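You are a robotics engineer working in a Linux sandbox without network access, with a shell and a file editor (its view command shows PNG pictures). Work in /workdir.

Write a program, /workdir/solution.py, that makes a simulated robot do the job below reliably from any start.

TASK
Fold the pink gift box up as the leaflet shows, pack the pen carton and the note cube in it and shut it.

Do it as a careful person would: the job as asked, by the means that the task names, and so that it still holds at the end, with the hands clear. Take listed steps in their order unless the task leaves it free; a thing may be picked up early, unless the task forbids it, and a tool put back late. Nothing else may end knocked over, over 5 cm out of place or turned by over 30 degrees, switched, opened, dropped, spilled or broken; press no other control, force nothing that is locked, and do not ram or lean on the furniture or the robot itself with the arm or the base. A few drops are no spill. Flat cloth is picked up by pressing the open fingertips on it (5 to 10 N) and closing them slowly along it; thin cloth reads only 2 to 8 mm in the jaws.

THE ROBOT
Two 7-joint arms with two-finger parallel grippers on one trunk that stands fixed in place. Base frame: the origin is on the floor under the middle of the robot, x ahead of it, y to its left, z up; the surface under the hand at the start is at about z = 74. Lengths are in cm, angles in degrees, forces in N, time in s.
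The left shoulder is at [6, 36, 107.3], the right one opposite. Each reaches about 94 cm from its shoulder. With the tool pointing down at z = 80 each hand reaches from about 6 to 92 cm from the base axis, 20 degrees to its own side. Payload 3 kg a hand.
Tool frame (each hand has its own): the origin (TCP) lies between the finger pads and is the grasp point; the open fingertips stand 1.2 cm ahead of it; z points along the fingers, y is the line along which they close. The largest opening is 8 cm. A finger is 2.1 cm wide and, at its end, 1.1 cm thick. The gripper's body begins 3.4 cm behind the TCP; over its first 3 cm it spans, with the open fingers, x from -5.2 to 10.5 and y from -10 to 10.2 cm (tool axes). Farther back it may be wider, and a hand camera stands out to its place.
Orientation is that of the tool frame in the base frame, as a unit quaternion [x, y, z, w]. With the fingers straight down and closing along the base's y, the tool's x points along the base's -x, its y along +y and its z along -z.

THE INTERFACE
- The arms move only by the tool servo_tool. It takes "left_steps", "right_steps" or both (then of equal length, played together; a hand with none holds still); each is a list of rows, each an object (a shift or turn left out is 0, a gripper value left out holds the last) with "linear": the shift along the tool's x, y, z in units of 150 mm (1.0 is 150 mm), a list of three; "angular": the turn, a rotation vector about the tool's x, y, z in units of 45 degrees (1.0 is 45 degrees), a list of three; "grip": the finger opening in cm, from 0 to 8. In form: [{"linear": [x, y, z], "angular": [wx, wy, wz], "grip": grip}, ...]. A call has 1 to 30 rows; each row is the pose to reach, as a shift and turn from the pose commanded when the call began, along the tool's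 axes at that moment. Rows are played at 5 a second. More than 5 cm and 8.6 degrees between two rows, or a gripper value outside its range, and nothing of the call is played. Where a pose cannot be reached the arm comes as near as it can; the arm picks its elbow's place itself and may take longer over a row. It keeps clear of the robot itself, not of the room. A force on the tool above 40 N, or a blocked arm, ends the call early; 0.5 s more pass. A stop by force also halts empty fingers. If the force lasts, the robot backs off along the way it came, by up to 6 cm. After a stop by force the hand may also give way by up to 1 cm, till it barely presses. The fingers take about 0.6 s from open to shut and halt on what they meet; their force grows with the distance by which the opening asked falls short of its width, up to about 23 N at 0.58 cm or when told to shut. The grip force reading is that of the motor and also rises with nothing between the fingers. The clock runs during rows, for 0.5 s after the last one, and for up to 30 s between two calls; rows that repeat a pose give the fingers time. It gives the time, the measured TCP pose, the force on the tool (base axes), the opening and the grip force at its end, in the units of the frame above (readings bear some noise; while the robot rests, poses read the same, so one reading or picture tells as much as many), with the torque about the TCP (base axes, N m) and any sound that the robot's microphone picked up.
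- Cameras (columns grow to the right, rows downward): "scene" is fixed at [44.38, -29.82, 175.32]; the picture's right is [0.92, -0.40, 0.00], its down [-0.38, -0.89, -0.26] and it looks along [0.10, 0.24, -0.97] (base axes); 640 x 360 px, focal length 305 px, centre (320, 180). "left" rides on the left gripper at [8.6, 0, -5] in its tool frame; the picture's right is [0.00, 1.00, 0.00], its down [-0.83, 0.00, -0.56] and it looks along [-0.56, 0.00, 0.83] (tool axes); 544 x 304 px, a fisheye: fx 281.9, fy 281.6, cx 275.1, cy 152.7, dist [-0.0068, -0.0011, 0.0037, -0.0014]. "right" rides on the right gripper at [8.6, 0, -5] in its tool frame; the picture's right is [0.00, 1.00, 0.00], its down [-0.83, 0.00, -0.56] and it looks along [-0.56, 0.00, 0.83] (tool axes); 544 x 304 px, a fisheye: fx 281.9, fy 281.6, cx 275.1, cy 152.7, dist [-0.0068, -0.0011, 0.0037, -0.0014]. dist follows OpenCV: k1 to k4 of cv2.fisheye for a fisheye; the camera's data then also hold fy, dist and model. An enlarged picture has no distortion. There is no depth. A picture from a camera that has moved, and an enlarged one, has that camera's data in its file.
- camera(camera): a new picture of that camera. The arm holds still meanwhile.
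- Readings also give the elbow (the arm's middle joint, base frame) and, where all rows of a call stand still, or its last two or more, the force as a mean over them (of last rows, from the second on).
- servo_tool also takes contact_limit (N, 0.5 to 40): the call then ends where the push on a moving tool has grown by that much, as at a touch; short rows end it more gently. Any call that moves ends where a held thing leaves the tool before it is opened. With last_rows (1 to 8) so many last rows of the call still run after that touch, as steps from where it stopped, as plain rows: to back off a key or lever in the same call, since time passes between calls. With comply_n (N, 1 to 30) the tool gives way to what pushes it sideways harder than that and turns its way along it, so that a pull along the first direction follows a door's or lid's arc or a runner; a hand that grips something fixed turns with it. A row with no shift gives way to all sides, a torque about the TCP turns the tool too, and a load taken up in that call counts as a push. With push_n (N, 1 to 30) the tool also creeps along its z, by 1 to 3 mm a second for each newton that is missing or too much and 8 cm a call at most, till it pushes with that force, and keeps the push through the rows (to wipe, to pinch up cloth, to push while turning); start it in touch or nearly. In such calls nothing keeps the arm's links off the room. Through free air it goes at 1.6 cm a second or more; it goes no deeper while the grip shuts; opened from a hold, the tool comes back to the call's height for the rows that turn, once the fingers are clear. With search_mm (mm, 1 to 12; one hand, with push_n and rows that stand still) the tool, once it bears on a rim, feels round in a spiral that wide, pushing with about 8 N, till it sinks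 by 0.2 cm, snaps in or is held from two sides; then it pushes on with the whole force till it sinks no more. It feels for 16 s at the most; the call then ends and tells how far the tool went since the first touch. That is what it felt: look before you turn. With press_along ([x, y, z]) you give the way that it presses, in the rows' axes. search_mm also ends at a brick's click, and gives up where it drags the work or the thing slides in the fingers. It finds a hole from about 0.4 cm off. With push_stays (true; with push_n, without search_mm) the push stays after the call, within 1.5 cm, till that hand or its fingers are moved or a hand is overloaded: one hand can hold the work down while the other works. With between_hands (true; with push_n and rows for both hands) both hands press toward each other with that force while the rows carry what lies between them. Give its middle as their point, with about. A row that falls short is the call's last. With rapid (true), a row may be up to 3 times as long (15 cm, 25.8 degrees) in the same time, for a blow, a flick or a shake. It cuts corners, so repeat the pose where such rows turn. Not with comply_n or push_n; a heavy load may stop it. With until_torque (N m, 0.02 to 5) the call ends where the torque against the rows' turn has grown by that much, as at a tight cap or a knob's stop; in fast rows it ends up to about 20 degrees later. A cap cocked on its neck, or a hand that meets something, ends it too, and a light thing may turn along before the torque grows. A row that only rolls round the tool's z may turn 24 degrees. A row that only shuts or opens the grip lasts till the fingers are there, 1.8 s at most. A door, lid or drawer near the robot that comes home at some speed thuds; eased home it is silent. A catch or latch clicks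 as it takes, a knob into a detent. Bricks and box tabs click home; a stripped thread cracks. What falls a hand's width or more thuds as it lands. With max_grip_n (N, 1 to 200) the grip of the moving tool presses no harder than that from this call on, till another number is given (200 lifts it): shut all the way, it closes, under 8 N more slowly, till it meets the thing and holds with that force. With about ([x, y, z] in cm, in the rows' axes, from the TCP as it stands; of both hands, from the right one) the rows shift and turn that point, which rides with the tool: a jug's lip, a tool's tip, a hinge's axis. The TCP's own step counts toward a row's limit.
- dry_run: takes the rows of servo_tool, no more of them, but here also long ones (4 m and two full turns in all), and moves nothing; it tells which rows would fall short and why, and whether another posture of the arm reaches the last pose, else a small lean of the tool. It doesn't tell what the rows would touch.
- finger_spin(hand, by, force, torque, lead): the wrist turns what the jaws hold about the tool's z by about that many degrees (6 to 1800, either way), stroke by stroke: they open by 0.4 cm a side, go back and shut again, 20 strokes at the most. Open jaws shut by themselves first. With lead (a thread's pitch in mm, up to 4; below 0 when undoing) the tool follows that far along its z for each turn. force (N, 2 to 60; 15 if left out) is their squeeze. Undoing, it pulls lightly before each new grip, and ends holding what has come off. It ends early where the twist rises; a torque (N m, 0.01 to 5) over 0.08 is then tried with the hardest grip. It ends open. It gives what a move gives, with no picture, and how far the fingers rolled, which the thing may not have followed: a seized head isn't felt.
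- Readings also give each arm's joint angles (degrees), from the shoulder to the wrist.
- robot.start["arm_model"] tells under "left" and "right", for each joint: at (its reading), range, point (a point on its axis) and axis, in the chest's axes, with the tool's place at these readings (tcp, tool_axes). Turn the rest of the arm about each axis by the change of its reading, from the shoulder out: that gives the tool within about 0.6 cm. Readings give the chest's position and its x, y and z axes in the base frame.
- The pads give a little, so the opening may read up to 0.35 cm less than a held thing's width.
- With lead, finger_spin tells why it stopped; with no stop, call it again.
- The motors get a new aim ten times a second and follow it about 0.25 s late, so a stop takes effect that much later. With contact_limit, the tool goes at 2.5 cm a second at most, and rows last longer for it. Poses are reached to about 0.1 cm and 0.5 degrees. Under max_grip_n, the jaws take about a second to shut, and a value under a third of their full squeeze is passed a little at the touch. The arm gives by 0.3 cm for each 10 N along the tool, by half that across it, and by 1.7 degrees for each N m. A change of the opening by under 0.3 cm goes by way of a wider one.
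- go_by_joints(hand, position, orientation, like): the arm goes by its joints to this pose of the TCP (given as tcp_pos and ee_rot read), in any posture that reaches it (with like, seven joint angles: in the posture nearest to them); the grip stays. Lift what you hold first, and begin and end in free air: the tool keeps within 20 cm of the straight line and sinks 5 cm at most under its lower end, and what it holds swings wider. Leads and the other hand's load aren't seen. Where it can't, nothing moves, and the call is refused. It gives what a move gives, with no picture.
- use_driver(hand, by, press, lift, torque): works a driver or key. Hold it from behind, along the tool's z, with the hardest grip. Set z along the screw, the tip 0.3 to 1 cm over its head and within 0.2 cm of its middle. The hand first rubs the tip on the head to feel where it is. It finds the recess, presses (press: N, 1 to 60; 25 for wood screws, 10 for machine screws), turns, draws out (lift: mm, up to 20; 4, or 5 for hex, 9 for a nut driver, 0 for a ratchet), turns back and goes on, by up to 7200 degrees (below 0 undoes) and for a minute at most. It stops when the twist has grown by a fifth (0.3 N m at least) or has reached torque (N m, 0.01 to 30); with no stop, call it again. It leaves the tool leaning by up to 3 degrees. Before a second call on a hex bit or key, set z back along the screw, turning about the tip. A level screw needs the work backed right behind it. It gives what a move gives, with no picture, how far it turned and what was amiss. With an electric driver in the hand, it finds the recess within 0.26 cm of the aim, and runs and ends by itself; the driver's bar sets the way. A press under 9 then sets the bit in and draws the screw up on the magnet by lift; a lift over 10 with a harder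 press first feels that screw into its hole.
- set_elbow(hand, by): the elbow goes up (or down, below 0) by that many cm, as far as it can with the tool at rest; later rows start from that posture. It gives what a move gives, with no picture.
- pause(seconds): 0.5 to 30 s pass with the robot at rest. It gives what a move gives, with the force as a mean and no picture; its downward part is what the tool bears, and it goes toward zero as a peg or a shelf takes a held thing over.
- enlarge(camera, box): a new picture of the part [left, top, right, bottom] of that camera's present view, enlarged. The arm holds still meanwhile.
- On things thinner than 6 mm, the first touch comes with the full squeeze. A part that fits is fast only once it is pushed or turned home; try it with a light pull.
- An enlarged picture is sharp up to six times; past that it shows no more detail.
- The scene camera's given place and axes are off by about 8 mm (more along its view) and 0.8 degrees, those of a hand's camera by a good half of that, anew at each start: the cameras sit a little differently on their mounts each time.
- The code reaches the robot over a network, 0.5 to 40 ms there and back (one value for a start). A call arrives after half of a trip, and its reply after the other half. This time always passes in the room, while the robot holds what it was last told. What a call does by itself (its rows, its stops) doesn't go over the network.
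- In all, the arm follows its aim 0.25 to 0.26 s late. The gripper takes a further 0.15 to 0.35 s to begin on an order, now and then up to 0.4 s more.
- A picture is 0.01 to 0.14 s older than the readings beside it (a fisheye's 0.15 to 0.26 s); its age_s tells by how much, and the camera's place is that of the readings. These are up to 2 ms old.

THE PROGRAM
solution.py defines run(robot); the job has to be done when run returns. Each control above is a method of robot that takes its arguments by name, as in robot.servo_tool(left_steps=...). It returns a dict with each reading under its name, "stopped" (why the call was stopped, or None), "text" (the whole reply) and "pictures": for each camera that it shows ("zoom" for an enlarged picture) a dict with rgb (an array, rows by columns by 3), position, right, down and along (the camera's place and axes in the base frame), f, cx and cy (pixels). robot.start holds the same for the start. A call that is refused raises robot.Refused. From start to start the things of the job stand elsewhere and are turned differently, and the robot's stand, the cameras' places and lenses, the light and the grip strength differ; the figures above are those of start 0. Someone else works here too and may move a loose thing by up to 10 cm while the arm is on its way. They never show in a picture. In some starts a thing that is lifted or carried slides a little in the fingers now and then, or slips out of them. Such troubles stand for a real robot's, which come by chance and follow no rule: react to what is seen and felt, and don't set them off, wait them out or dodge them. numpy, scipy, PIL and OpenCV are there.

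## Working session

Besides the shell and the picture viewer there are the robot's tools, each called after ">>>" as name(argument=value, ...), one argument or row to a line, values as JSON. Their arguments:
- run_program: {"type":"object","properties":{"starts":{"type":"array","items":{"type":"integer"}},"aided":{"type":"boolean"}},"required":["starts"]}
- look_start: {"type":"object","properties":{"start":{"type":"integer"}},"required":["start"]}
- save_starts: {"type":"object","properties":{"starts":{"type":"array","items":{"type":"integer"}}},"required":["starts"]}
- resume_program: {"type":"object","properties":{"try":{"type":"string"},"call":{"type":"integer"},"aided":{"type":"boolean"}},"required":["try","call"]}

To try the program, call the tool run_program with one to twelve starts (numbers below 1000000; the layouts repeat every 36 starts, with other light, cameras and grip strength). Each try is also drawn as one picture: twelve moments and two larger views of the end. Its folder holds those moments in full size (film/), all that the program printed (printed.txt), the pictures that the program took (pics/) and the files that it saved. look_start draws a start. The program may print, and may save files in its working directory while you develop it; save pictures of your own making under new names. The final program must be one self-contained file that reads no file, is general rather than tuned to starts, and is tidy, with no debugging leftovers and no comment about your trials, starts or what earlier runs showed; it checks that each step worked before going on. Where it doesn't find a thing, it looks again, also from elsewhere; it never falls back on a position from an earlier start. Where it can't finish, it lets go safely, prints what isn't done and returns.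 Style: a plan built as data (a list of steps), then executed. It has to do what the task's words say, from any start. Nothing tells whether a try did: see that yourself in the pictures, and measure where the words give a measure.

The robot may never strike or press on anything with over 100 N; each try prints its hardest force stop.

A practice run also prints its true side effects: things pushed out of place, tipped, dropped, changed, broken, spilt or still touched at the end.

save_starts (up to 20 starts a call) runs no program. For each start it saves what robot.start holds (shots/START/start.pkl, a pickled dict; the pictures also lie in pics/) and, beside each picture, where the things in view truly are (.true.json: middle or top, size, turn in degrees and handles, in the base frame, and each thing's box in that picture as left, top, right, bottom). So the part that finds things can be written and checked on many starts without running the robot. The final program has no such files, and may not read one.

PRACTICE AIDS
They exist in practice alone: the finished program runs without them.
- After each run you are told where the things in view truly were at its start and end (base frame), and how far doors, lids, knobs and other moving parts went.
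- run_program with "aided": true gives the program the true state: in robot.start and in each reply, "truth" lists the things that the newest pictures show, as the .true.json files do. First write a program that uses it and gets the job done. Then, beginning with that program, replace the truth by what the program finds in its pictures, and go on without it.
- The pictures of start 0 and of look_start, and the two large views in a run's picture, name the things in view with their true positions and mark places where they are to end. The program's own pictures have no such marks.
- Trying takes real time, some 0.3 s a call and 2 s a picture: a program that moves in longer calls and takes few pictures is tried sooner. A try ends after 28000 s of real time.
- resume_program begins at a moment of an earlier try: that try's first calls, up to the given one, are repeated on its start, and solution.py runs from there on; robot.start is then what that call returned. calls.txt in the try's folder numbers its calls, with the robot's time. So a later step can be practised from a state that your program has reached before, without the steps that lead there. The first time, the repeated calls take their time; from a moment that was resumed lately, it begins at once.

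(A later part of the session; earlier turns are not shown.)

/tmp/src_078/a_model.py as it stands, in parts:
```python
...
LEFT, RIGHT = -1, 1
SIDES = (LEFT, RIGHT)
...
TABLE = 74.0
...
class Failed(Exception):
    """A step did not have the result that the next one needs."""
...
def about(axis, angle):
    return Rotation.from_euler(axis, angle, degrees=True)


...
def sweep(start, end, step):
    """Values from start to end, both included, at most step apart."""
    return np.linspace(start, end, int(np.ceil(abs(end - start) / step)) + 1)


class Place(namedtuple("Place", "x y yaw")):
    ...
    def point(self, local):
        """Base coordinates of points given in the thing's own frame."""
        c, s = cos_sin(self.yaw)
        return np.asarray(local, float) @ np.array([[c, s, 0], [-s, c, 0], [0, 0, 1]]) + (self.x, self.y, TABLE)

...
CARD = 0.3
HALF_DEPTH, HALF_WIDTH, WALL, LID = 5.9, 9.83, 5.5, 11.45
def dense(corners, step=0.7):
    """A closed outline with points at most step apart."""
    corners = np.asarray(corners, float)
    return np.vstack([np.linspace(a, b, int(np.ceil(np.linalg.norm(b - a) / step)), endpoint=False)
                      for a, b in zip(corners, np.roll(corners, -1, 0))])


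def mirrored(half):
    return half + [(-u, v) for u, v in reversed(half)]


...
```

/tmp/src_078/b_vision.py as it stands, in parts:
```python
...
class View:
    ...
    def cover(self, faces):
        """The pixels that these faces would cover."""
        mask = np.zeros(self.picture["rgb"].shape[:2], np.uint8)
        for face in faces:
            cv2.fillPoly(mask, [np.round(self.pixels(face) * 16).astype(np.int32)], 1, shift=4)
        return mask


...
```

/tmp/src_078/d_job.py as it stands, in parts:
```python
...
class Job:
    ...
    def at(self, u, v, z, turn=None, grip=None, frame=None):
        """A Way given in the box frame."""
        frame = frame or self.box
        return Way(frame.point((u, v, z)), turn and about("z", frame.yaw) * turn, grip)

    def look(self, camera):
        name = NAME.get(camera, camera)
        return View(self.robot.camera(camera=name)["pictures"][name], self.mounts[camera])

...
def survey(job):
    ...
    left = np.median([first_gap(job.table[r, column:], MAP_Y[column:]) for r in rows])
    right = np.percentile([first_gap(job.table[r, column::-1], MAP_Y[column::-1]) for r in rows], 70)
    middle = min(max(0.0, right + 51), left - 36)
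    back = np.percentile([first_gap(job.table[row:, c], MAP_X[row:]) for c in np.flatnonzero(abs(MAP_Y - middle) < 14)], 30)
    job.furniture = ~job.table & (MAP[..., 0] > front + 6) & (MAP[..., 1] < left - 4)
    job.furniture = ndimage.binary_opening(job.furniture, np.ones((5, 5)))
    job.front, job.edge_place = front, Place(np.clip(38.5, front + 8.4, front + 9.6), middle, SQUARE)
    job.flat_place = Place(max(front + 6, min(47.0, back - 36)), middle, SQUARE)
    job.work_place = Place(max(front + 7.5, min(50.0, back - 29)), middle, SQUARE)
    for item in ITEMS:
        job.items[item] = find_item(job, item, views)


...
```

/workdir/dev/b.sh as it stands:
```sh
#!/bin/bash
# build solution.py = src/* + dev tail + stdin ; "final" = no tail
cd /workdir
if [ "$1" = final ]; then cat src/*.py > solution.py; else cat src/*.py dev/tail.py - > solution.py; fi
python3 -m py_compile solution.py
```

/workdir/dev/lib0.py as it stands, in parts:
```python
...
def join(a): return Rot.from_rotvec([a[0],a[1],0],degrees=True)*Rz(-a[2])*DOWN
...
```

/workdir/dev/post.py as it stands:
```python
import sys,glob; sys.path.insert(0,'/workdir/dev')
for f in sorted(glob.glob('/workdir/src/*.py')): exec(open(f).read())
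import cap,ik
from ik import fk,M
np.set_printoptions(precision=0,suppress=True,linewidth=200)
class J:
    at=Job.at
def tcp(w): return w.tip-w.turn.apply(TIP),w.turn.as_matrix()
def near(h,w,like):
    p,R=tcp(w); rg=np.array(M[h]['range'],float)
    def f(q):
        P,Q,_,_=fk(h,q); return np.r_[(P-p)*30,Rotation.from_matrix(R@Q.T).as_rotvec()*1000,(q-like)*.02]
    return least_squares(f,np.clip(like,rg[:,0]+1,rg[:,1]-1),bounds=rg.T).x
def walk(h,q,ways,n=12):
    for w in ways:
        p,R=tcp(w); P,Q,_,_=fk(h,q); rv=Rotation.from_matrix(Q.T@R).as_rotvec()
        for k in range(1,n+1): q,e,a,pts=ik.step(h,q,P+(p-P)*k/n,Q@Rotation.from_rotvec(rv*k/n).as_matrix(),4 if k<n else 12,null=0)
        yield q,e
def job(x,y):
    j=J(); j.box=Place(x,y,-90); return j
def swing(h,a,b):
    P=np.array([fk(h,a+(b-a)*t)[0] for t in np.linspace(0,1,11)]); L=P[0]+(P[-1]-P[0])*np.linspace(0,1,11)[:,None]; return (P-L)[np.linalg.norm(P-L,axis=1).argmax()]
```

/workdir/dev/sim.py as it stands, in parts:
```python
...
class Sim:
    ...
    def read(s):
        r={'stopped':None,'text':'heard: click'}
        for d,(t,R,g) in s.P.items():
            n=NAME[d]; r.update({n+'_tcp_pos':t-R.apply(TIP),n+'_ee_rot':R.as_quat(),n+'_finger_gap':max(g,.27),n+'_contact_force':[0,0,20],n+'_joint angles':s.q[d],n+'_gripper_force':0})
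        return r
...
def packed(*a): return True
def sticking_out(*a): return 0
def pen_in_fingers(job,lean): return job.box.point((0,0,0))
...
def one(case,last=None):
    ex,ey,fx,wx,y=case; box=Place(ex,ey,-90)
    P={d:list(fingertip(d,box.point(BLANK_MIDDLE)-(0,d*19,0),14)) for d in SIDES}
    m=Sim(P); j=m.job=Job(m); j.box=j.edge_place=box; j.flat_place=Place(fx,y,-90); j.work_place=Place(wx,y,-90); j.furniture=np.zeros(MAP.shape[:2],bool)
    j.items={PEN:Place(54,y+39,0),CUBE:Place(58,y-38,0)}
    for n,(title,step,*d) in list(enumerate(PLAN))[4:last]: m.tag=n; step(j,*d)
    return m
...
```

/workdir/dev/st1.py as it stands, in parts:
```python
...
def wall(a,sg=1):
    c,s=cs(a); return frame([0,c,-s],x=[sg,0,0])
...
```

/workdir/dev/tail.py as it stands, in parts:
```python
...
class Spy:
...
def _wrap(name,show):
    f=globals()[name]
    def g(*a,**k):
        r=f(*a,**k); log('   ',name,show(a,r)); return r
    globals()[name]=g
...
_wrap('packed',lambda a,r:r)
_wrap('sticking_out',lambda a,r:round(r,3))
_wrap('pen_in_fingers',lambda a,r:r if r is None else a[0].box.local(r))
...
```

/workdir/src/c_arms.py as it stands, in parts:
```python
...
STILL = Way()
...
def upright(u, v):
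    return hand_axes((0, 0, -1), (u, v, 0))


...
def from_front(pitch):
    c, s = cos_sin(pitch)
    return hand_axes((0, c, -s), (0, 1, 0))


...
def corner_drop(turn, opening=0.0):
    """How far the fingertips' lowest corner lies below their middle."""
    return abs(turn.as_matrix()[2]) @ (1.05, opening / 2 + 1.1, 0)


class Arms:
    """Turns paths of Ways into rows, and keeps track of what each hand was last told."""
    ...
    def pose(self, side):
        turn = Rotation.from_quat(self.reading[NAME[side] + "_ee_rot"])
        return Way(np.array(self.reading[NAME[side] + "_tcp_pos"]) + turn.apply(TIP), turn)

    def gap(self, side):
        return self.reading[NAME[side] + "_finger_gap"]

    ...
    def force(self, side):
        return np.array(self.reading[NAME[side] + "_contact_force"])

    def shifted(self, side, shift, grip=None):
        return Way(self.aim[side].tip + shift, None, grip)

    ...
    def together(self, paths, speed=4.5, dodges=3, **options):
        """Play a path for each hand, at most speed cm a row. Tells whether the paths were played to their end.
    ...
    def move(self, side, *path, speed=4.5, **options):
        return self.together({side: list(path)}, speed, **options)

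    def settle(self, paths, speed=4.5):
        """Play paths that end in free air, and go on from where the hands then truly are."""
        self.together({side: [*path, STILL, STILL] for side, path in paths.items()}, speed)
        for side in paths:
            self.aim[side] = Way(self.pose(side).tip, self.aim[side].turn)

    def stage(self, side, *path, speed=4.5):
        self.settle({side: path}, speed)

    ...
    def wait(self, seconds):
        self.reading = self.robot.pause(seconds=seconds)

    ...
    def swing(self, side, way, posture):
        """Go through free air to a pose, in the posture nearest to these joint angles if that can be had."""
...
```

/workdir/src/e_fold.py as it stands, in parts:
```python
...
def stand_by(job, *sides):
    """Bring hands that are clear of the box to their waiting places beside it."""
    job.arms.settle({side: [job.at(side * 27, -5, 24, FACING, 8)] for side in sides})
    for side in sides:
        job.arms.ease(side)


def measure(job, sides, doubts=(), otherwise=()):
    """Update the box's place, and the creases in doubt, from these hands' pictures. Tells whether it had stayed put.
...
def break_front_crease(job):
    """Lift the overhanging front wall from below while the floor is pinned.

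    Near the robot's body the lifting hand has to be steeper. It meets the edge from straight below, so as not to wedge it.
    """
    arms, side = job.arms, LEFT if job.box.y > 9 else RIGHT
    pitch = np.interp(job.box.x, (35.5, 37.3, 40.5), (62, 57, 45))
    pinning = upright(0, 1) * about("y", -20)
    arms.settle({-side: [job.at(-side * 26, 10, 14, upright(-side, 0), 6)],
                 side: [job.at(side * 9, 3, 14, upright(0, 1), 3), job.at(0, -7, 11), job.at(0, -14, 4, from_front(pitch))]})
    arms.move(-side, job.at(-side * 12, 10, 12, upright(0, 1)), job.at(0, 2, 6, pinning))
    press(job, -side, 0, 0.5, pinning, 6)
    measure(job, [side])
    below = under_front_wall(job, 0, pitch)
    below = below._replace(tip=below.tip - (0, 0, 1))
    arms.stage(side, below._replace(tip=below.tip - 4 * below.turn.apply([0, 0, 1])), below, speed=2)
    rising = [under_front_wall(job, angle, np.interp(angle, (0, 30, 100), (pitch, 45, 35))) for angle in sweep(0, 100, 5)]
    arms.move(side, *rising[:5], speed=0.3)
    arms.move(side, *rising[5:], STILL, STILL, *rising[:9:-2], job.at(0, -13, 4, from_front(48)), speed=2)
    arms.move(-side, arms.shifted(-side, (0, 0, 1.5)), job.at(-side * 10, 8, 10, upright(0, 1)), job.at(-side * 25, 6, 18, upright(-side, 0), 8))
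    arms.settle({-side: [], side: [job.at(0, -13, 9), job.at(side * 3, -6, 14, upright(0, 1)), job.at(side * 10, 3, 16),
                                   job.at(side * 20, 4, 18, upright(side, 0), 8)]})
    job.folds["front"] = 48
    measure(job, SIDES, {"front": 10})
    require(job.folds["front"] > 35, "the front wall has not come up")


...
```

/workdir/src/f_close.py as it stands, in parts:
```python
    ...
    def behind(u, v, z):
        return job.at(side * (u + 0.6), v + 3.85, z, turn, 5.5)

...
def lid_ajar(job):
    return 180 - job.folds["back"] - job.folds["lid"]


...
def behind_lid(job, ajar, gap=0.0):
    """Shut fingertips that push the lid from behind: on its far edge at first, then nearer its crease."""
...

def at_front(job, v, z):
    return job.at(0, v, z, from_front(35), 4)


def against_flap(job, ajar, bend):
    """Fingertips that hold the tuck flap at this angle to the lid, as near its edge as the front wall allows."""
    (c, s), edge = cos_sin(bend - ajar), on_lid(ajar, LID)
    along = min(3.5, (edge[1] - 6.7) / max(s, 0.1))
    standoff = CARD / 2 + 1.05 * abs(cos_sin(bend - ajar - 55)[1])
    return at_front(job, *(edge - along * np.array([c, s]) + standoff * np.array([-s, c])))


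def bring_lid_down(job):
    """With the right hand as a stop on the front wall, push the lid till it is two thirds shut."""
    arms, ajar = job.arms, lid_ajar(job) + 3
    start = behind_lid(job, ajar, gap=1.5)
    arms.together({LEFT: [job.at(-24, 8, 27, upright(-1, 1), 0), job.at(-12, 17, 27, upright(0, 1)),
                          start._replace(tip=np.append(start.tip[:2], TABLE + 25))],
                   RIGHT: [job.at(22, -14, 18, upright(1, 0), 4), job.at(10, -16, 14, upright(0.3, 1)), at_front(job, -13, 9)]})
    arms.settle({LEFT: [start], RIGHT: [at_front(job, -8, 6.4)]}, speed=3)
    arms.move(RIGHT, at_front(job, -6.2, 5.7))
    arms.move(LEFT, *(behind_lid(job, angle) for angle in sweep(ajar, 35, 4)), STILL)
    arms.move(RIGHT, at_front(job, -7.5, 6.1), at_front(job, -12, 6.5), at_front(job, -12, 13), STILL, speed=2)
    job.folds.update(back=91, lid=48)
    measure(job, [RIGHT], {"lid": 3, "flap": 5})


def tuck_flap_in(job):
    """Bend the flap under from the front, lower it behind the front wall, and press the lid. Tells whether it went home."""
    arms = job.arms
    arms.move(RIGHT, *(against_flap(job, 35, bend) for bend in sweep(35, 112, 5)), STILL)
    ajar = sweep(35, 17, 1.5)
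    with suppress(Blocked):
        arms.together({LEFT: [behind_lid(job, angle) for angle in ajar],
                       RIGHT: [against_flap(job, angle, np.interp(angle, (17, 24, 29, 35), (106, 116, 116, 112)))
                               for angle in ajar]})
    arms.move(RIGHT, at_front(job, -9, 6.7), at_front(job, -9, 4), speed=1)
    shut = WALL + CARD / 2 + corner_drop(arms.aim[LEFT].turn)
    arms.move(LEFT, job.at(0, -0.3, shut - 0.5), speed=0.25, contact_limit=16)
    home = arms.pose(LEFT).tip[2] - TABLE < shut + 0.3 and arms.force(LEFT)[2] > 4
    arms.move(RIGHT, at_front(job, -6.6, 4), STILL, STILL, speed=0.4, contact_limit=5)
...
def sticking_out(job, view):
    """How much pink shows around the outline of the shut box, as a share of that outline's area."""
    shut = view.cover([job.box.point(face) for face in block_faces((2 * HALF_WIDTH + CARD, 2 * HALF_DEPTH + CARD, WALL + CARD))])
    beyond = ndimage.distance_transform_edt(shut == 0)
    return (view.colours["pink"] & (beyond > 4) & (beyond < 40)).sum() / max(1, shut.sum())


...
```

```bash
cd /workdir; python3 - <<'P'
def sub(f,a,b):
    s=open(f).read(); assert s.count(a)==1,(f,a,s.count(a)); open(f,'w').write(s.replace(a,b))
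s=open('src/f_close.py').read(); a=s.index('def at_front')
s=s[:a]+'''def at_front(job, v, z):
    return job.at(0, v, z, from_front(35), 4)


def at_back(job, v, z):
    return job.at(0, v, z, upright(0, 1), 0)


def bring_lid_down(job):
    """Push the lid over against a stop at the front wall, and stand the fingers behind the back wall.

    There they keep the box from sliding, while the hand's body holds the lid two thirds shut.
    """
    arms, ajar = job.arms, max(lid_ajar(job) + 3, 55)
    start = behind_lid(job, ajar, gap=1.5)
    arms.together({LEFT: [job.at(-24, 8, 27, upright(-1, 1), 0), job.at(-12, 17, 27, upright(0, 1)),
                          start._replace(tip=np.append(start.tip[:2], TABLE + 25))],
                   RIGHT: [job.at(22, -14, 18, upright(1, 0), 4), job.at(10, -16, 14, upright(0.3, 1)), at_front(job, -14, 6.5)]})
    arms.settle({LEFT: [start], RIGHT: [at_front(job, -8, 6.2)]}, speed=3)
    arms.move(RIGHT, at_front(job, -6.2, 5.7))
    arms.move(LEFT, *(behind_lid(job, angle) for angle in sweep(ajar, 47, 4)))
    arms.move(LEFT, at_back(job, 7.8, 6.4), at_back(job, 7.8, 4.5), at_back(job, 7.3, 3.2), speed=0.5)
    arms.move(RIGHT, at_front(job, -7.5, 6.1), at_front(job, -12, 6.5), at_front(job, -12, 13), at_front(job, -8.6, 12.6), speed=2)
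    arms.move(LEFT, at_back(job, 7.1, 3))


def tuck_flap_in(job):
    """Bend the flap under from the front, sliding up it so as not to drag the lid, and lower it behind the front wall."""
    arms = job.arms
    bending = ((-7.6, 11.2), (-6.7, 10.1), (-5.9, 9.45), (-5.3, 9.1), (-4.8, 8.95))
    arms.move(RIGHT, *(at_front(job, *spot) for spot in bending), STILL, speed=0.4, contact_limit=18)
    arms.together({LEFT: [at_back(job, 7.1, z) for z in np.linspace(3, 1.6, 10)],
                   RIGHT: [at_front(job, *spot) for spot in np.linspace(bending[-1], (-5.55, 6.8), 10)]}, contact_limit=25)
    arms.move(RIGHT, at_front(job, -8, 7.2), at_front(job, -8, 12), speed=1.5)


def press_lid_home(job):
    """Press the lid's front edge down and push the front wall upright. Tells whether the lid came to bear on the box."""
    arms = job.arms
    shut = WALL + CARD + corner_drop(from_front(35))
    arms.move(RIGHT, at_front(job, -3.4, 12), speed=2)
    arms.move(RIGHT, at_front(job, -3.9, 8), at_front(job, -4, shut - 0.5), STILL, speed=0.3, contact_limit=10)
    home = arms.pose(RIGHT).tip[2] - TABLE < shut + 0.3 and arms.force(RIGHT)[2] > 3
    arms.move(RIGHT, at_front(job, -4, 8), at_front(job, -9, 8), at_front(job, -9, 4), speed=1.5)
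    arms.move(RIGHT, at_front(job, -6.6, 4), STILL, STILL, speed=0.4, contact_limit=5)
    arms.together({LEFT: [at_back(job, 8, 2.5), at_back(job, 8, 12), at_back(job, 7, 22)._replace(grip=8)],
                   RIGHT: [at_front(job, -9, 4.5), at_front(job, -15, 11), job.at(12, -16, 16, upright(0.5, 1))]}, speed=2)
    return home


def lid_stands_open(job):
    """Seen from behind, a lid or flap that is not down hides the strip in front of the box."""
    view = job.look(LEFT)
    strip = view.cover([job.box.point(dense([(u, v, WALL + CARD) for u, v in mirrored([(7, -7), (7, -8)])]))]) > 0
    return view.colours["pink"][strip].mean() > 0.25


def shut_lid(job):
    arms = job.arms
    for _ in range(3):
        bring_lid_down(job)
        tuck_flap_in(job)
        home = press_lid_home(job)
        arms.stage(RIGHT, job.at(24, -12, 20, upright(1, 0)))
        arms.wait(3)
        stays_shut = not lid_stands_open(job)
        arms.move(LEFT, job.at(-16, 4, 27, upright(-1, 1)))
        stand_by(job, LEFT, RIGHT)
        if home and stays_shut:
            return
        job.folds.update(back=90, lid=50, flap=60)
        measure(job, SIDES, {"lid": 8}, [{"lid": 85, "flap": 90}])
    raise Failed("the tuck flap does not go in")
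'''
open('src/f_close.py','w').write(s)
sub('src/e_fold.py','job.at(-side * 10, 8, 10, upright(0, 1)), job.at(-side * 25, 6, 18, upright(-side, 0), 8))','job.at(-side * 12, 5, 10, upright(0, 1)),\n              job.at(-side * 25, 6, 18, upright(-side, 0), 8))')
sub('src/d_job.py','min(50.0, back - 29)','min(55.0, back - 29)')
sub('dev/tail.py',"_wrap('sticking_out',lambda a,r:round(r,3))","_wrap('lid_stands_open',lambda a,r:r)\n_wrap('press_lid_home',lambda a,r:r)")
sub('dev/sim.py',"def sticking_out(*a): return 0","def lid_stands_open(*a): return 0")
P
cat > /tmp/t.py <<'P'
__name__='x'
exec(open('/workdir/dev/sim.py').read())
def show(case,steps):
    m=one(case,max(steps)+1); print(case,'  '.join(f'{k[0]}:{v[1]}' for k,v in m.rep.items() if k[0] in steps))
    for t in m.trace:
        if t[0] in steps: print(*t,cap.gap(t[-2],t[-1]))
show((38.5,6,41,48,6),(31,))
P
python3 /tmp/t.py | cut -c1-170 | head -24; sed -n 18,26p dev/tail.py
```

```text
(38.5, 6, 41, 48, 6) 31:bulge/cam=-4.5#222
31 211 [ 0. 16. 25.] [ -0. -14.   6.] [  31.   31.   -8.   83.   10.   80. -159.] [ 71.  24.  -1. 136. -96.  50. -24.] (np.float64(14.5), 'elbow', 'fore')
31 212 [ 0. 16. 12.] [-0. -8.  6.] [  31.   39.   -7.   89.   12.   66. -161.] [  66.   27.   -5.  132. -101.   46.  -26.] (np.float64(12.1), 'elbow', 'fore')
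31 213 [-0. -6.  6.] [  31.   39.   -7.   89.   12.   66. -161.] [  65.   28.   -6.  130. -102.   44.  -26.] (np.float64(11.9), 'elbow', 'fore')
31 214 [ 0.  3. 10.] [  37.   24.   -5.  118.   13.   51. -158.] [  65.   28.   -6.  130. -102.   44.  -26.] (np.float64(4.9), 'black', 'cam')
31 215 [-0.  7.  3.] [  39.   33.   -7.  120.    9.   28. -155.] [  65.   28.   -6.  130. -102.   44.  -26.] (np.float64(2.1), 'bulge', 'cam')
31 216 [-0. -9. 13.] [  39.   33.   -7.  120.    9.   28. -155.] [ 67.  16.  -5. 136. -95.  46. -34.] (np.float64(0.3), 'bulge', 'cam')
31 217 [0. 7. 3.] [  39.   33.   -7.  120.    9.   27. -155.] [ 67.  16.  -5. 136. -95.  46. -34.] (np.float64(0.3), 'bulge', 'cam')
31 218 [-0. -5.  9.] [  39.   33.   -7.  120.    9.   27. -155.] [  64.   24.   -7.  131. -101.   43.  -30.] (np.float64(-1.2), 'bulge', 'cam')
31 219 [0. 7. 2.] [-0. -6.  7.] [  39.   35.   -7.  120.    9.   26. -155.] [  65.   27.   -6.  130. -102.   44.  -27.] (np.float64(-0.2), 'bulge', 'cam')
31 220 [-0. -8. 12.] [  39.   35.   -7.  120.    9.   26. -155.] [ 66.  18.  -5. 135. -96.  45. -33.] (np.float64(-0.7), 'bulge', 'cam')
31 221 [-0. -3. 12.] [  39.   35.   -7.  120.    9.   26. -155.] [ 63.  20.  -7. 131. -99.  42. -35.] (np.float64(-4.3), 'bulge', 'cam')
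31 222 [-0. -4.  6.] [  39.   35.   -7.  120.    9.   26. -155.] [  64.   29.   -7.  128. -103.   43.  -27.] (np.float64(-0.4), 'bulge', 'cam')
31 223 [-0. -9.  4.] [  39.   35.   -7.  120.    9.   26. -155.] [  67.   30.   -4.  131. -102.   47.  -23.] (np.float64(3.9), 'bulge', 'cam')
31 224 [-0. -7.  4.] [  39.   35.   -7.  120.    9.   26. -155.] [  66.   31.   -6.  129. -103.   45.  -24.] (np.float64(2.5), 'bulge', 'cam')
31 225 [ 0.  7. 22.] [ 12. -16.  16.] [  42.   11.  -11.  120.    3.   49. -150.] [  63.   -9.  -15.  156.   -4.   33. -101.] (np.float64(5.4), 'bulge', 'l7')
31 226 [ 24. -12.  20.] [  42.   11.  -11.  120.    3.   49. -150.] [ 43. -24. -14. 163.  -8.  41. -53.] (np.float64(13.7), 'bulge', 'l7')
31 227 [-16.   4.  27.] [  36.   -8.  -19.  135.   -3.   53. -116.] [ 43. -24. -14. 163.  -8.  41. -53.] (np.float64(26.9), 'bulge', 'l7')
31 228 [-27.  -5.  24.] [27. -5. 24.] [ 11. -25.  -7. 157.  -4.  48.   8.] [ 25. -19.  -3. 152.  -2.  47.  23.] (np.float64(33.6), 'bulge', 'bulge')
            r=f(**k); s.n+=1; s.note(r); s.t=r.get('time_s',s.t)
            if name in('servo_tool','go_by_joints','set_elbow'):
                msg=[l[:150] for l in r['text'].split('\n') if not l.startswith(('time_s','left_','right_','chest','left joints','right joints','stops so far'))]
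                msg=['TOUCH' if 'as much as was asked' in m else m for m in msg]
                B=s.job.box or ROOM; o=[]
                for h in ('left','right'):
                    if h+'_steps' in k or k.get('hand')==h:
                        R=Rotation.from_quat(r[h+'_ee_rot']); F=about('z',-B.yaw).apply(r[h+'_contact_force'])
                        q=B.local(np.array(r[h+'_tcp_pos'])+R.apply(TIP)); o.append(f"{h[0]}({q[0]:.1f},{q[1]:.1f},{q[2]:.{2 if abs(q[2])<.7 else 1}f})"+(f" F{F.round()}" if np.linalg.norm(F)>2.5 else '')+f" g{r[h+'_finger_gap']}"+(f" J{np.round(r[h+'_joint angles']).astype(int)}" if msg and msg!=['TOUCH'] else ''))
```

```bash
cd /workdir; cat > /tmp/t.py <<'P'
exec(open('/workdir/dev/post.py').read())
np.set_printoptions(precision=0)
for x,y in ((48,6),(55,0),(55,10)):
    j=job(x,y); print(x,y)
    for lean in (0,6,12):
      for like in ([39,33,-7,120,9,28,-155],[10,40,25,120,-35,35,-130],[-10,55,45,122,-60,45,-115],[-20,70,58,122,-75,58,-110]):
        ql=near('left',j.at(0,7.1,3-lean/6,upright(0,1)*about('y',-lean)),np.array(like,float)); o=[]
        for uf in (0,3):
          for s in ((-8.6,12.6),(-4.8,8.95),(-3.9,9.8)):
            qr=near('right',j.at(uf,*s,from_front(35)),np.array([64,24,-7,131,-101,43,-30.])); g=cap.gap(ql,qr); o.append(f'{g[0]}{g[1][:2]}/{g[2][:2]}')
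        print('  ',lean,ql,*o)
P
python3 /tmp/t.py
```

```text
48 6
   0 [  39.   33.   -7.  120.    9.   27. -155.] 0.2bu/ca -1.3bu/ca -2.4bu/ca -0.9bu/ca -1.9bu/ca -2.9bu/ca
   0 [   4.   37.   26.  119.  -30.   31. -128.] -1.2bu/ca -1.8bu/ca -2.6bu/ca 0.4bu/ca 0.0bu/ca -0.5bu/ca
   0 [ -17.   48.   48.  116.  -56.   42. -113.] 1.1bu/ca 0.3bu/ca -0.4bu/ca 3.3bu/ca 2.7bu/ca 2.3bu/ca
   0 [ -29.   63.   63.  115.  -73.   56. -106.] 2.4bu/ca 1.4bu/ca 0.8bu/ca 4.8bu/ca 4.0bu/ca 3.5bu/ca
   6 [  36.   36.   -5.  116.   11.   34. -157.] 2.7bu/ca 0.4bu/ca -0.7bu/ca 1.7bu/ca -0.4bu/ca -1.6bu/ca
   6 [   2.   40.   28.  115.  -26.   37. -133.] 0.8bu/ca -1.0bu/ca -2.2bu/ca 1.6bu/ca 0.1bu/ca -0.8bu/ca
   6 [ -18.   53.   50.  112.  -51.   48. -118.] 2.2bu/ca 0.4bu/ca -0.5bu/ca 3.9bu/ca 2.5bu/ca 1.8bu/ca
   6 [ -28.   66.   63.  111.  -68.   60. -111.] 3.3bu/ca 1.6bu/ca 0.7bu/ca 5.2bu/ca 3.8bu/ca 3.2bu/ca
   12 [  34.   39.   -4.  111.   13.   42. -159.] 5.2st/ca 2.4bu/ca 1.3bu/ca 4.3bu/ca 1.6bu/ca 0.4bu/ca
   12 [   0.   44.   30.  110.  -23.   44. -137.] 3.2bu/ca 0.7bu/ca -0.6bu/ca 3.6bu/ca 1.2bu/ca 0.1bu/ca
   12 [ -18.   57.   51.  108.  -47.   53. -123.] 3.9bu/ca 1.4bu/ca 0.3bu/ca 5.1bu/ca 3.0bu/ca 2.1bu/ca
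   12 [ -27.   70.   63.  106.  -63.   64. -116.] 4.8bu/ca 2.4bu/ca 1.3bu/ca 6.3bu/ca 4.2bu/ca 3.4bu/ca
55 0
   0 [  39.   44.   -7.   98.    8.   38. -152.] -0.1bu/ca -1.4bu/ca -2.5bu/ca -1.1bu/ca -2.0bu/ca -3.0bu/ca
   0 [  10.   48.   25.   97.  -29.   41. -130.] -1.4bu/ca -1.9bu/ca -2.8bu/ca 0.1bu/ca -0.3bu/ca -0.9bu/ca
   0 [  -7.   59.   47.   95.  -53.   51. -118.] 0.1bu/ca -0.6bu/ca -1.3bu/ca 2.3bu/ca 1.8bu/ca 1.3bu/ca
   0 [ -16.   70.   61.   93.  -69.   62. -113.] 1.1bu/ca 0.3bu/ca -0.4bu/ca 3.4bu/ca 2.8bu/ca 2.3bu/ca
   6 [  37.   47.   -5.   93.   10.   46. -154.] 2.0st/ca 0.2bu/ca -1.0bu/ca 1.4bu/ca -0.6bu/ca -1.8bu/ca
   6 [   9.   52.   27.   92.  -25.   48. -134.] 0.7bu/ca -1.0bu/ca -2.2bu/ca 1.5bu/ca -0.0bu/ca -1.0bu/ca
   6 [  -7.   62.   48.   90.  -49.   57. -123.] 1.5bu/ca -0.2bu/ca -1.2bu/ca 3.0bu/ca 1.7bu/ca 0.9bu/ca
   6 [ -15.   73.   62.   88.  -65.   67. -117.] 2.3bu/ca 0.6bu/ca -0.4bu/ca 4.0bu/ca 2.7bu/ca 2.0bu/ca
   12 [  34.   51.   -4.   86.   11.   54. -156.] 3.5st/ca 2.1bu/ca 1.0bu/ca 3.5st/ca 1.3bu/ca 0.1bu/ca
   12 [   8.   56.   29.   85.  -22.   55. -138.] 3.2bu/ca 0.7bu/ca -0.5bu/ca 3.5bu/ca 1.2bu/ca 0.0bu/ca
   12 [  -6.   67.   49.   84.  -45.   63. -127.] 3.5bu/ca 1.0bu/ca -0.2bu/ca 4.5bu/ca 2.3bu/ca 1.4bu/ca
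   12 [ -13.   77.   63.   82.  -61.   72. -122.] 4.0bu/ca 1.5bu/ca 0.4bu/ca 5.3bu/ca 3.1bu/ca 2.3bu/ca
55 10
   0 [  33.   38.   -8.  111.    9.   32. -161.] 0.9bu/ca -0.9bu/ca -2.1bu/ca -0.1bu/ca -1.5bu/ca -2.6bu/ca
   0 [  -0.   42.   25.  109.  -29.   35. -136.] -1.7bu/ca -2.1bu/ca -3.0bu/ca -0.8bu/ca -1.2bu/ca -1.9bu/ca
   0 [ -20.   53.   47.  107.  -54.   46. -123.] -0.6bu/ca -1.2bu/ca -1.9bu/ca 1.4bu/ca 1.0bu/ca 0.5bu/ca
   0 [ -30.   66.   62.  105.  -71.   58. -117.] 0.5bu/ca -0.3bu/ca -1.0bu/ca 2.6bu/ca 2.1bu/ca 1.6bu/ca
   6 [  30.   41.   -6.  105.   10.   40. -163.] 3.3bu/ca 0.8bu/ca -0.4bu/ca 2.4bu/ca 0.1bu/ca -1.1bu/ca
   6 [  -1.   45.   27.  104.  -25.   43. -140.] 0.8bu/ca -0.9bu/ca -2.1bu/ca 1.0bu/ca -0.6bu/ca -1.7bu/ca
   6 [ -19.   57.   48.  102.  -50.   52. -127.] 1.1bu/ca -0.7bu/ca -1.8bu/ca 2.4bu/ca 0.9bu/ca 0.1bu/ca
   6 [ -29.   69.   62.  101.  -66.   63. -121.] 1.8bu/ca 0.1bu/ca -1.0bu/ca 3.4bu/ca 2.0bu/ca 1.3bu/ca
   12 [  28.   44.   -5.   99.   12.   48. -164.] 5.1st/ca 2.8bu/ca 1.7bu/ca 4.3st/ca 2.1bu/ca 1.0bu/ca
   12 [  -2.   49.   28.   99.  -22.   50. -144.] 3.4bu/ca 0.9bu/ca -0.3bu/ca 3.4bu/ca 0.9bu/ca -0.3bu/ca
   12 [ -18.   61.   49.   97.  -46.   59. -131.] 3.3bu/ca 0.8bu/ca -0.4bu/ca 4.0bu/ca 1.8bu/ca 0.7bu/ca
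   12 [ -27.   72.   62.   95.  -62.   69. -125.] 3.7bu/ca 1.2bu/ca 0.1bu/ca 4.8bu/ca 2.6bu/ca 1.7bu/ca
```

```bash
cd /workdir; for d in 072_start0 072_start3 073_start2 073_start20 078_start30; do echo $d; sed -n '/^== 31/,$p' runs/$d/log.txt | head -16 | cut -c1-165; done
```

```text
072_start0
== 31 shut the lid after call 299 t=606.8 box(56.4, 0.1, -90.0, 0) lbe=90 lfe=90 liw=98 llw=93 low=90 lwt=81 rbe=90 rfe=90 riw=99 rlw=95 row=90 rwt=80
  #300 l(0.0,16.3,25.0) g0.0 r(0.1,-12.9,9.0) g3.98 
  #301 l(-0.0,16.3,11.8) F[0 2 3] g0.0 r(0.1,-7.9,6.3) g3.98 l=-38 tf=70
  #302 r(-0.1,-6.3,5.8) g3.98 
  #303 l(0.1,2.2,8.9) F[-1 0 3] g0.0 bw=91 l=52 tf=48
  #304 r(-0.0,-12.0,13.0) g3.98 box(56.1, 0.1, -90.0, 0) 
    fit_box [56 0 -89.9] err [-0.1 -0.1 0.1] share 0.86 {'lid': 53, 'flap': 49}
  #306 [lF[1 3 4]] r(0.0,-5.5,9.3) F[0 -5 0] g3.98 l=49 tf=98
  #307 l(-0.1,0.6,7.6) F[0 8 6] g0.0 r(-0.0,-6.3,6.2) F[1 -8 1] g3.98 box(55.6, 0.2, -90.0, 0) l=69 tf=108
  #308 r(-0.1,-8.9,4.0) g3.98 l=72 tf=100
  #309 l(-0.0,-0.0,5.9) F[-2 1 12] g0.0 box(55.3, 0.1, -90.0, 0) l=91 tf=89
  #310 r(0.1,-7.3,4.1) g3.98 TOUCH 
  #311 l(-0.0,-0.2,25.8) g0.0 r(-0.1,-15.1,11.0) g3.98 
  #312 l(-16.1,4.1,27.6) g0.0 r(11.8,-16.1,16.0) g3.98 
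  #313 l(-27.0,-4.8,24.4) g7.99 r(26.9,-5.0,24.0) g7.98 
  #314 r(26.9,-5.0,24.0) g7.98 
072_start3
== 31 shut the lid after call 303 t=621.8 box(51.4, 5.4, -90.0, 0) lbe=90 liw=98 llw=93 low=90 lwt=81 rbe=90 riw=98 rlw=95 row=90 rwt=81 tf=49
  #304 l(-0.2,15.9,25.1) g0.02 r(-0.0,-13.1,9.0) g4.0 
  #305 l(0.1,15.9,12.3) g0.02 r(0.0,-8.1,6.4) g4.0 l=-34 tf=56
  #306 r(0.0,-6.1,5.7) g4.0 
  #307 l(-0.2,2.4,8.9) F[0 3 3] g0.02 bw=91 l=52 tf=48
  #308 r(-0.0,-11.8,13.0) g4.0 
    fit_box [51.3 5.5 -89.5] err [0.1 0.1 0.5] share 0.79 {'lid': 53, 'flap': 49}
  #310 [lF[2 4 4]] r(-0.1,-5.4,9.2) F[-1 -5 0] g3.97 l=50 tf=100
  #311 l(-0.1,0.6,7.5) F[0 5 6] g0.02 r(0.0,-6.2,6.1) F[0 -6 -3] g4.0 box(51.2, 5.3, -89.0, 0) l=71
  #312 [lF[0 1 4]] r(-0.1,-8.9,4.1) g4.0 box(51.1, 5.3, -90.0, 0) l=73
  #313 l(-0.1,0.1,5.8) F[-4 -1 17] g0.02 l=91 tf=89
  #314 [lF[-1 -2 4]] r(-0.1,-7.0,4.0) g4.0 TOUCH 
  #315 l(-0.1,0.0,25.8) g0.02 r(0.1,-14.8,10.9) g4.0 
  #316 l(-16.0,4.3,27.4) g0.02 r(12.1,-15.9,16.1) g4.0 
  #317 l(-27.0,-4.7,24.3) g7.96 r(27.0,-4.9,24.0) g7.99 
    fit_box [51.1 5.4 -89.4] err [0 0.1 0.6] share 0.93 {'lid': 129}
073_start2
== 31 shut the lid after call 324 t=663.9 box(50.0, 0.0, -90.0, 0) lbe=90 lfe=90 liw=98 llw=96 low=90 lwt=81 rbe=90 rfe=90 riw=98 rlw=95 row=90 rwt=81
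  #325 l(0.0,16.1,25.0) g0.0 r(0.0,-13.0,9.0) g3.99 
  #326 l(0.0,16.2,11.8) F[0 1 2] g0.0 r(-0.1,-8.0,6.4) g3.99 l=-37 tf=62
  #327 r(0.1,-6.3,5.7) g3.99 
  #328 l(0.0,2.1,8.9) F[-1 1 3] g0.0 bw=89 l=56 tf=49
  #329 r(0.1,-12.0,13.1) g3.99 
    fit_box [49.8 0.1 -89.8] err [0 0 0.2] share 0.81 {'lid': 54, 'flap': 55}
  #331 [lF[0 2 6]] r(0.0,-5.5,9.4) F[0 -5 0] g3.99 l=53 tf=93
! #332 l(-0.0,1.2,8.1) g0.65 J[   8   34   29  111  -10   50 -137] r(-0.0,-6.4,6.7) g4.02 J[  52   23    2  138 -112   46  -22] stopped in row 11 (left hand): the fo
FAILED 31 shut the lid Blocked('the hand was blocked') 
073_start20
== 31 shut the lid after call 294 t=590.7 box(56.5, 1.0, -90.0, 0) lbe=90 lfe=90 liw=99 llw=94 low=90 lwt=80 rbe=90 rfe=90 riw=98 rlw=96 row=90 rwt=81
  #295 l(-0.2,16.3,25.0) g0.0 r(0.1,-13.0,9.1) g4.0 
  #296 l(-0.0,16.0,11.9) F[1 1 2] g0.0 r(0.0,-8.0,6.3) g4.0 l=-37 tf=68
  #297 r(0.1,-6.2,5.7) g4.0 
  #298 l(-0.1,2.2,9.0) F[0 1 3] g0.0 bw=88 l=57 tf=48
  #299 r(-0.1,-11.8,13.0) g4.0 
    fit_box [56.5 0.8 -89.6] err [0.2 -0.2 0.4] share 0.83 {'lid': 54, 'flap': 53}
  #301 [lF[0 4 4]] r(-0.0,-5.5,9.5) F[0 -5 1] g4.0 l=54 tf=93
  #302 l(-0.1,1.0,8.1) F[0 17 10] g0.0 r(-0.1,-6.3,6.9) F[3 -10 14] g4.0 bw=91 l=65
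  #303 r(-0.0,-9.0,4.1) g4.0 l=76 tf=62
  #304 l(-0.0,0.0,6.4) g0.0 TOUCH l=85 tf=45
  #305 r(-0.1,-7.3,4.1) g3.99 TOUCH box(56.8, 0.8, -90.0, 0) fw=90 tf=58
  #306 l(-0.1,0.1,26.4) g0.0 r(0.1,-15.0,11.0) g3.99 l=49 tf=52
  #307 l(-16.1,4.1,27.0) g0.0 r(12.0,-16.1,16.0) g3.99 
  #308 l(-27.0,-4.9,24.1) g8.0 r(27.1,-5.0,24.0) g8.01 
    fit_box [56.6 0.8 -89.6] err [0 0 0.4] share 0.82 {'lid': 122}
078_start30
== 31 shut the lid after call 303 t=612.9 box(48.6, 6.1, -89.0, 0) lbe=90 lfe=90 liw=98 llw=94 low=90 lwt=81 rbe=90 rfe=90 riw=98 rlw=95 row=90 rwt=81
  #304 l(-0.2,16.0,25.0) g0.0 r(-0.0,-13.0,9.1) g3.94 
  #305 l(0.1,16.4,11.8) g0.0 r(-0.0,-8.2,6.5) g3.94 
  #306 r(0.0,-6.2,5.6) g3.94 box(48.6, 6.1, -90.0, 0) l=-30
  #307 l(-0.1,1.9,9.1) F[-1 2 4] g0.0 box(48.6, 6.2, -89.0, 0) bw=90 l=55
  #308 r(0.0,-11.8,12.9) g3.94 
    fit_box [48.5 6.1 -89.5] err [-0.1 -0.1 -0.5] share 0.88 {'lid': 54, 'flap': 49}
  #310 r(0.0,-4.6,8.8) F[-1 -3 0] g3.94 box(50.4, 6.2, -90.0, 0) l=62 tf=77
  #311 l(-0.1,0.5,7.5) g0.0 r(0.0,-5.8,6.7) g3.94 l=76 tf=54
  #312 r(-0.0,-8.9,3.9) g3.94 tf=48
  #313 l(-0.1,-0.1,6.3) F[0 0 4] g0.0 TOUCH l=86 tf=37
  #314 [lF[0 1 5]] r(0.0,-6.6,3.9) g3.94 tf=51
  #315 l(-0.2,0.2,26.3) g0.0 r(0.2,-14.9,10.8) g3.94 box(50.1, 6.2, -90.0, 0) l=51 tf=48
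  #316 l(-16.0,4.2,27.1) g0.0 r(11.9,-15.8,16.0) g3.94 
  #317 l(-27.1,-4.7,24.1) g7.96 r(27.0,-4.8,23.8) g7.98 
    fit_box [50.1 6.2 -90.2] err [0 0 -0.2] share 0.84 {'lid': 118}
```

```bash
cd /workdir; python3 - <<'P'
s=open('src/f_close.py').read(); a=s.index('def at_back')
s=s[:a]+'''def bring_lid_down(job):
    """With the right hand as a stop on the front wall, push the lid till it is two thirds shut."""
    arms, ajar = job.arms, max(lid_ajar(job) + 3, 55)
    start = behind_lid(job, ajar, gap=1.5)
    arms.together({LEFT: [job.at(-24, 8, 27, upright(-1, 1), 0), job.at(-12, 17, 27, upright(0, 1)),
                          start._replace(tip=np.append(start.tip[:2], TABLE + 25))],
                   RIGHT: [job.at(22, -14, 18, upright(1, 0), 4), job.at(10, -16, 14, upright(0.3, 1)), at_front(job, -14, 7)]})
    arms.settle({LEFT: [start], RIGHT: [at_front(job, -8, 6.2)]}, speed=3)
    arms.move(RIGHT, at_front(job, -6.2, 5.7))
    arms.move(LEFT, *(behind_lid(job, angle) for angle in sweep(ajar, 35, 4)), STILL)
    arms.move(RIGHT, at_front(job, -7.5, 6.1), at_front(job, -12, 6.5), at_front(job, -12, 13), STILL, speed=2)
    job.folds.update(back=90, lid=54, flap=50)
    measure(job, [RIGHT], {"lid": 3, "flap": 5})


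def tuck_flap_in(job):
    """Bend the flap under from the front and lower it behind the front wall.

    The fingertips keep sliding up the flap, which presses the lid against the other hand and so holds the box.
    """
    arms = job.arms
    bending = ((-8.6, 12.6), (-7.6, 11.2), (-6.6, 10.2), (-5.8, 9.6), (-5.2, 9.35), (-4.45, 9.35))
    arms.move(RIGHT, *(at_front(job, *spot) for spot in bending), STILL, speed=0.4, contact_limit=18)
    lid_angles, heights, depths = (17, 22.5, 28.5, 35), (6.7, 7.35, 8.3, 9.35), (-5.55, -5.2, -4.9, -4.45)
    ajar = sweep(35, 17, 1.2)
    arms.together({LEFT: [behind_lid(job, angle) for angle in ajar],
                   RIGHT: [at_front(job, np.interp(angle, lid_angles, depths), np.interp(angle, lid_angles, heights))
                           for angle in ajar]}, contact_limit=22)
    arms.move(RIGHT, at_front(job, -9, 6.9), at_front(job, -9, 4), speed=1)


def press_lid_home(job):
    """Press the lid down and push the front wall upright. Tells whether the lid came to bear on the box."""
    arms = job.arms
    shut = WALL + CARD / 2 + corner_drop(arms.aim[LEFT].turn)
    arms.move(LEFT, job.at(0, -0.3, shut - 0.5), speed=0.25, contact_limit=16)
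    home = arms.pose(LEFT).tip[2] - TABLE < shut + 0.3 and arms.force(LEFT)[2] > 4
    arms.move(RIGHT, at_front(job, -6.6, 4), STILL, STILL, speed=0.4, contact_limit=5)
    arms.together({LEFT: [arms.shifted(LEFT, (0, 0, 1)), job.at(0, 4, 22)],
                   RIGHT: [at_front(job, -9, 4.5), at_front(job, -15, 11)]}, speed=2)
    arms.move(RIGHT, job.at(12, -16, 16, upright(0.5, 1)), job.at(24, -12, 20, upright(1, 0)))
    return home


def lid_stands_open(job):
    """Seen from behind, a lid or flap that is not down hides the strip in front of the box."""
    job.arms.stage(LEFT, job.at(0, 7, 22, upright(0, 1), 8))
    job.arms.wait(3)
    view = job.look(LEFT)
    strip = view.cover([job.box.point(dense([(u, v, WALL + CARD) for u, v in mirrored([(7, -7.2), (7, -8.2)])]))]) > 0
    job.arms.move(LEFT, job.at(-16, 4, 27, upright(-1, 1)))
    return view.colours["pink"][strip].mean() > 0.25


def shut_lid(job):
    for _ in range(4):
        bring_lid_down(job)
        tuck_flap_in(job)
        home = press_lid_home(job)
        stays_shut = not lid_stands_open(job)
        stand_by(job, LEFT, RIGHT)
        if home and stays_shut:
            return
        job.folds.update(back=90, lid=50, flap=55)
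        measure(job, SIDES, {"lid": 8}, [{"lid": 85, "flap": 90}])
    raise Failed("the tuck flap does not go in")
'''
open('src/f_close.py','w').write(s)
P
echo "def run(robot): dev(robot,peek=False)" | dev/b.sh
```

```text
(no output)
```

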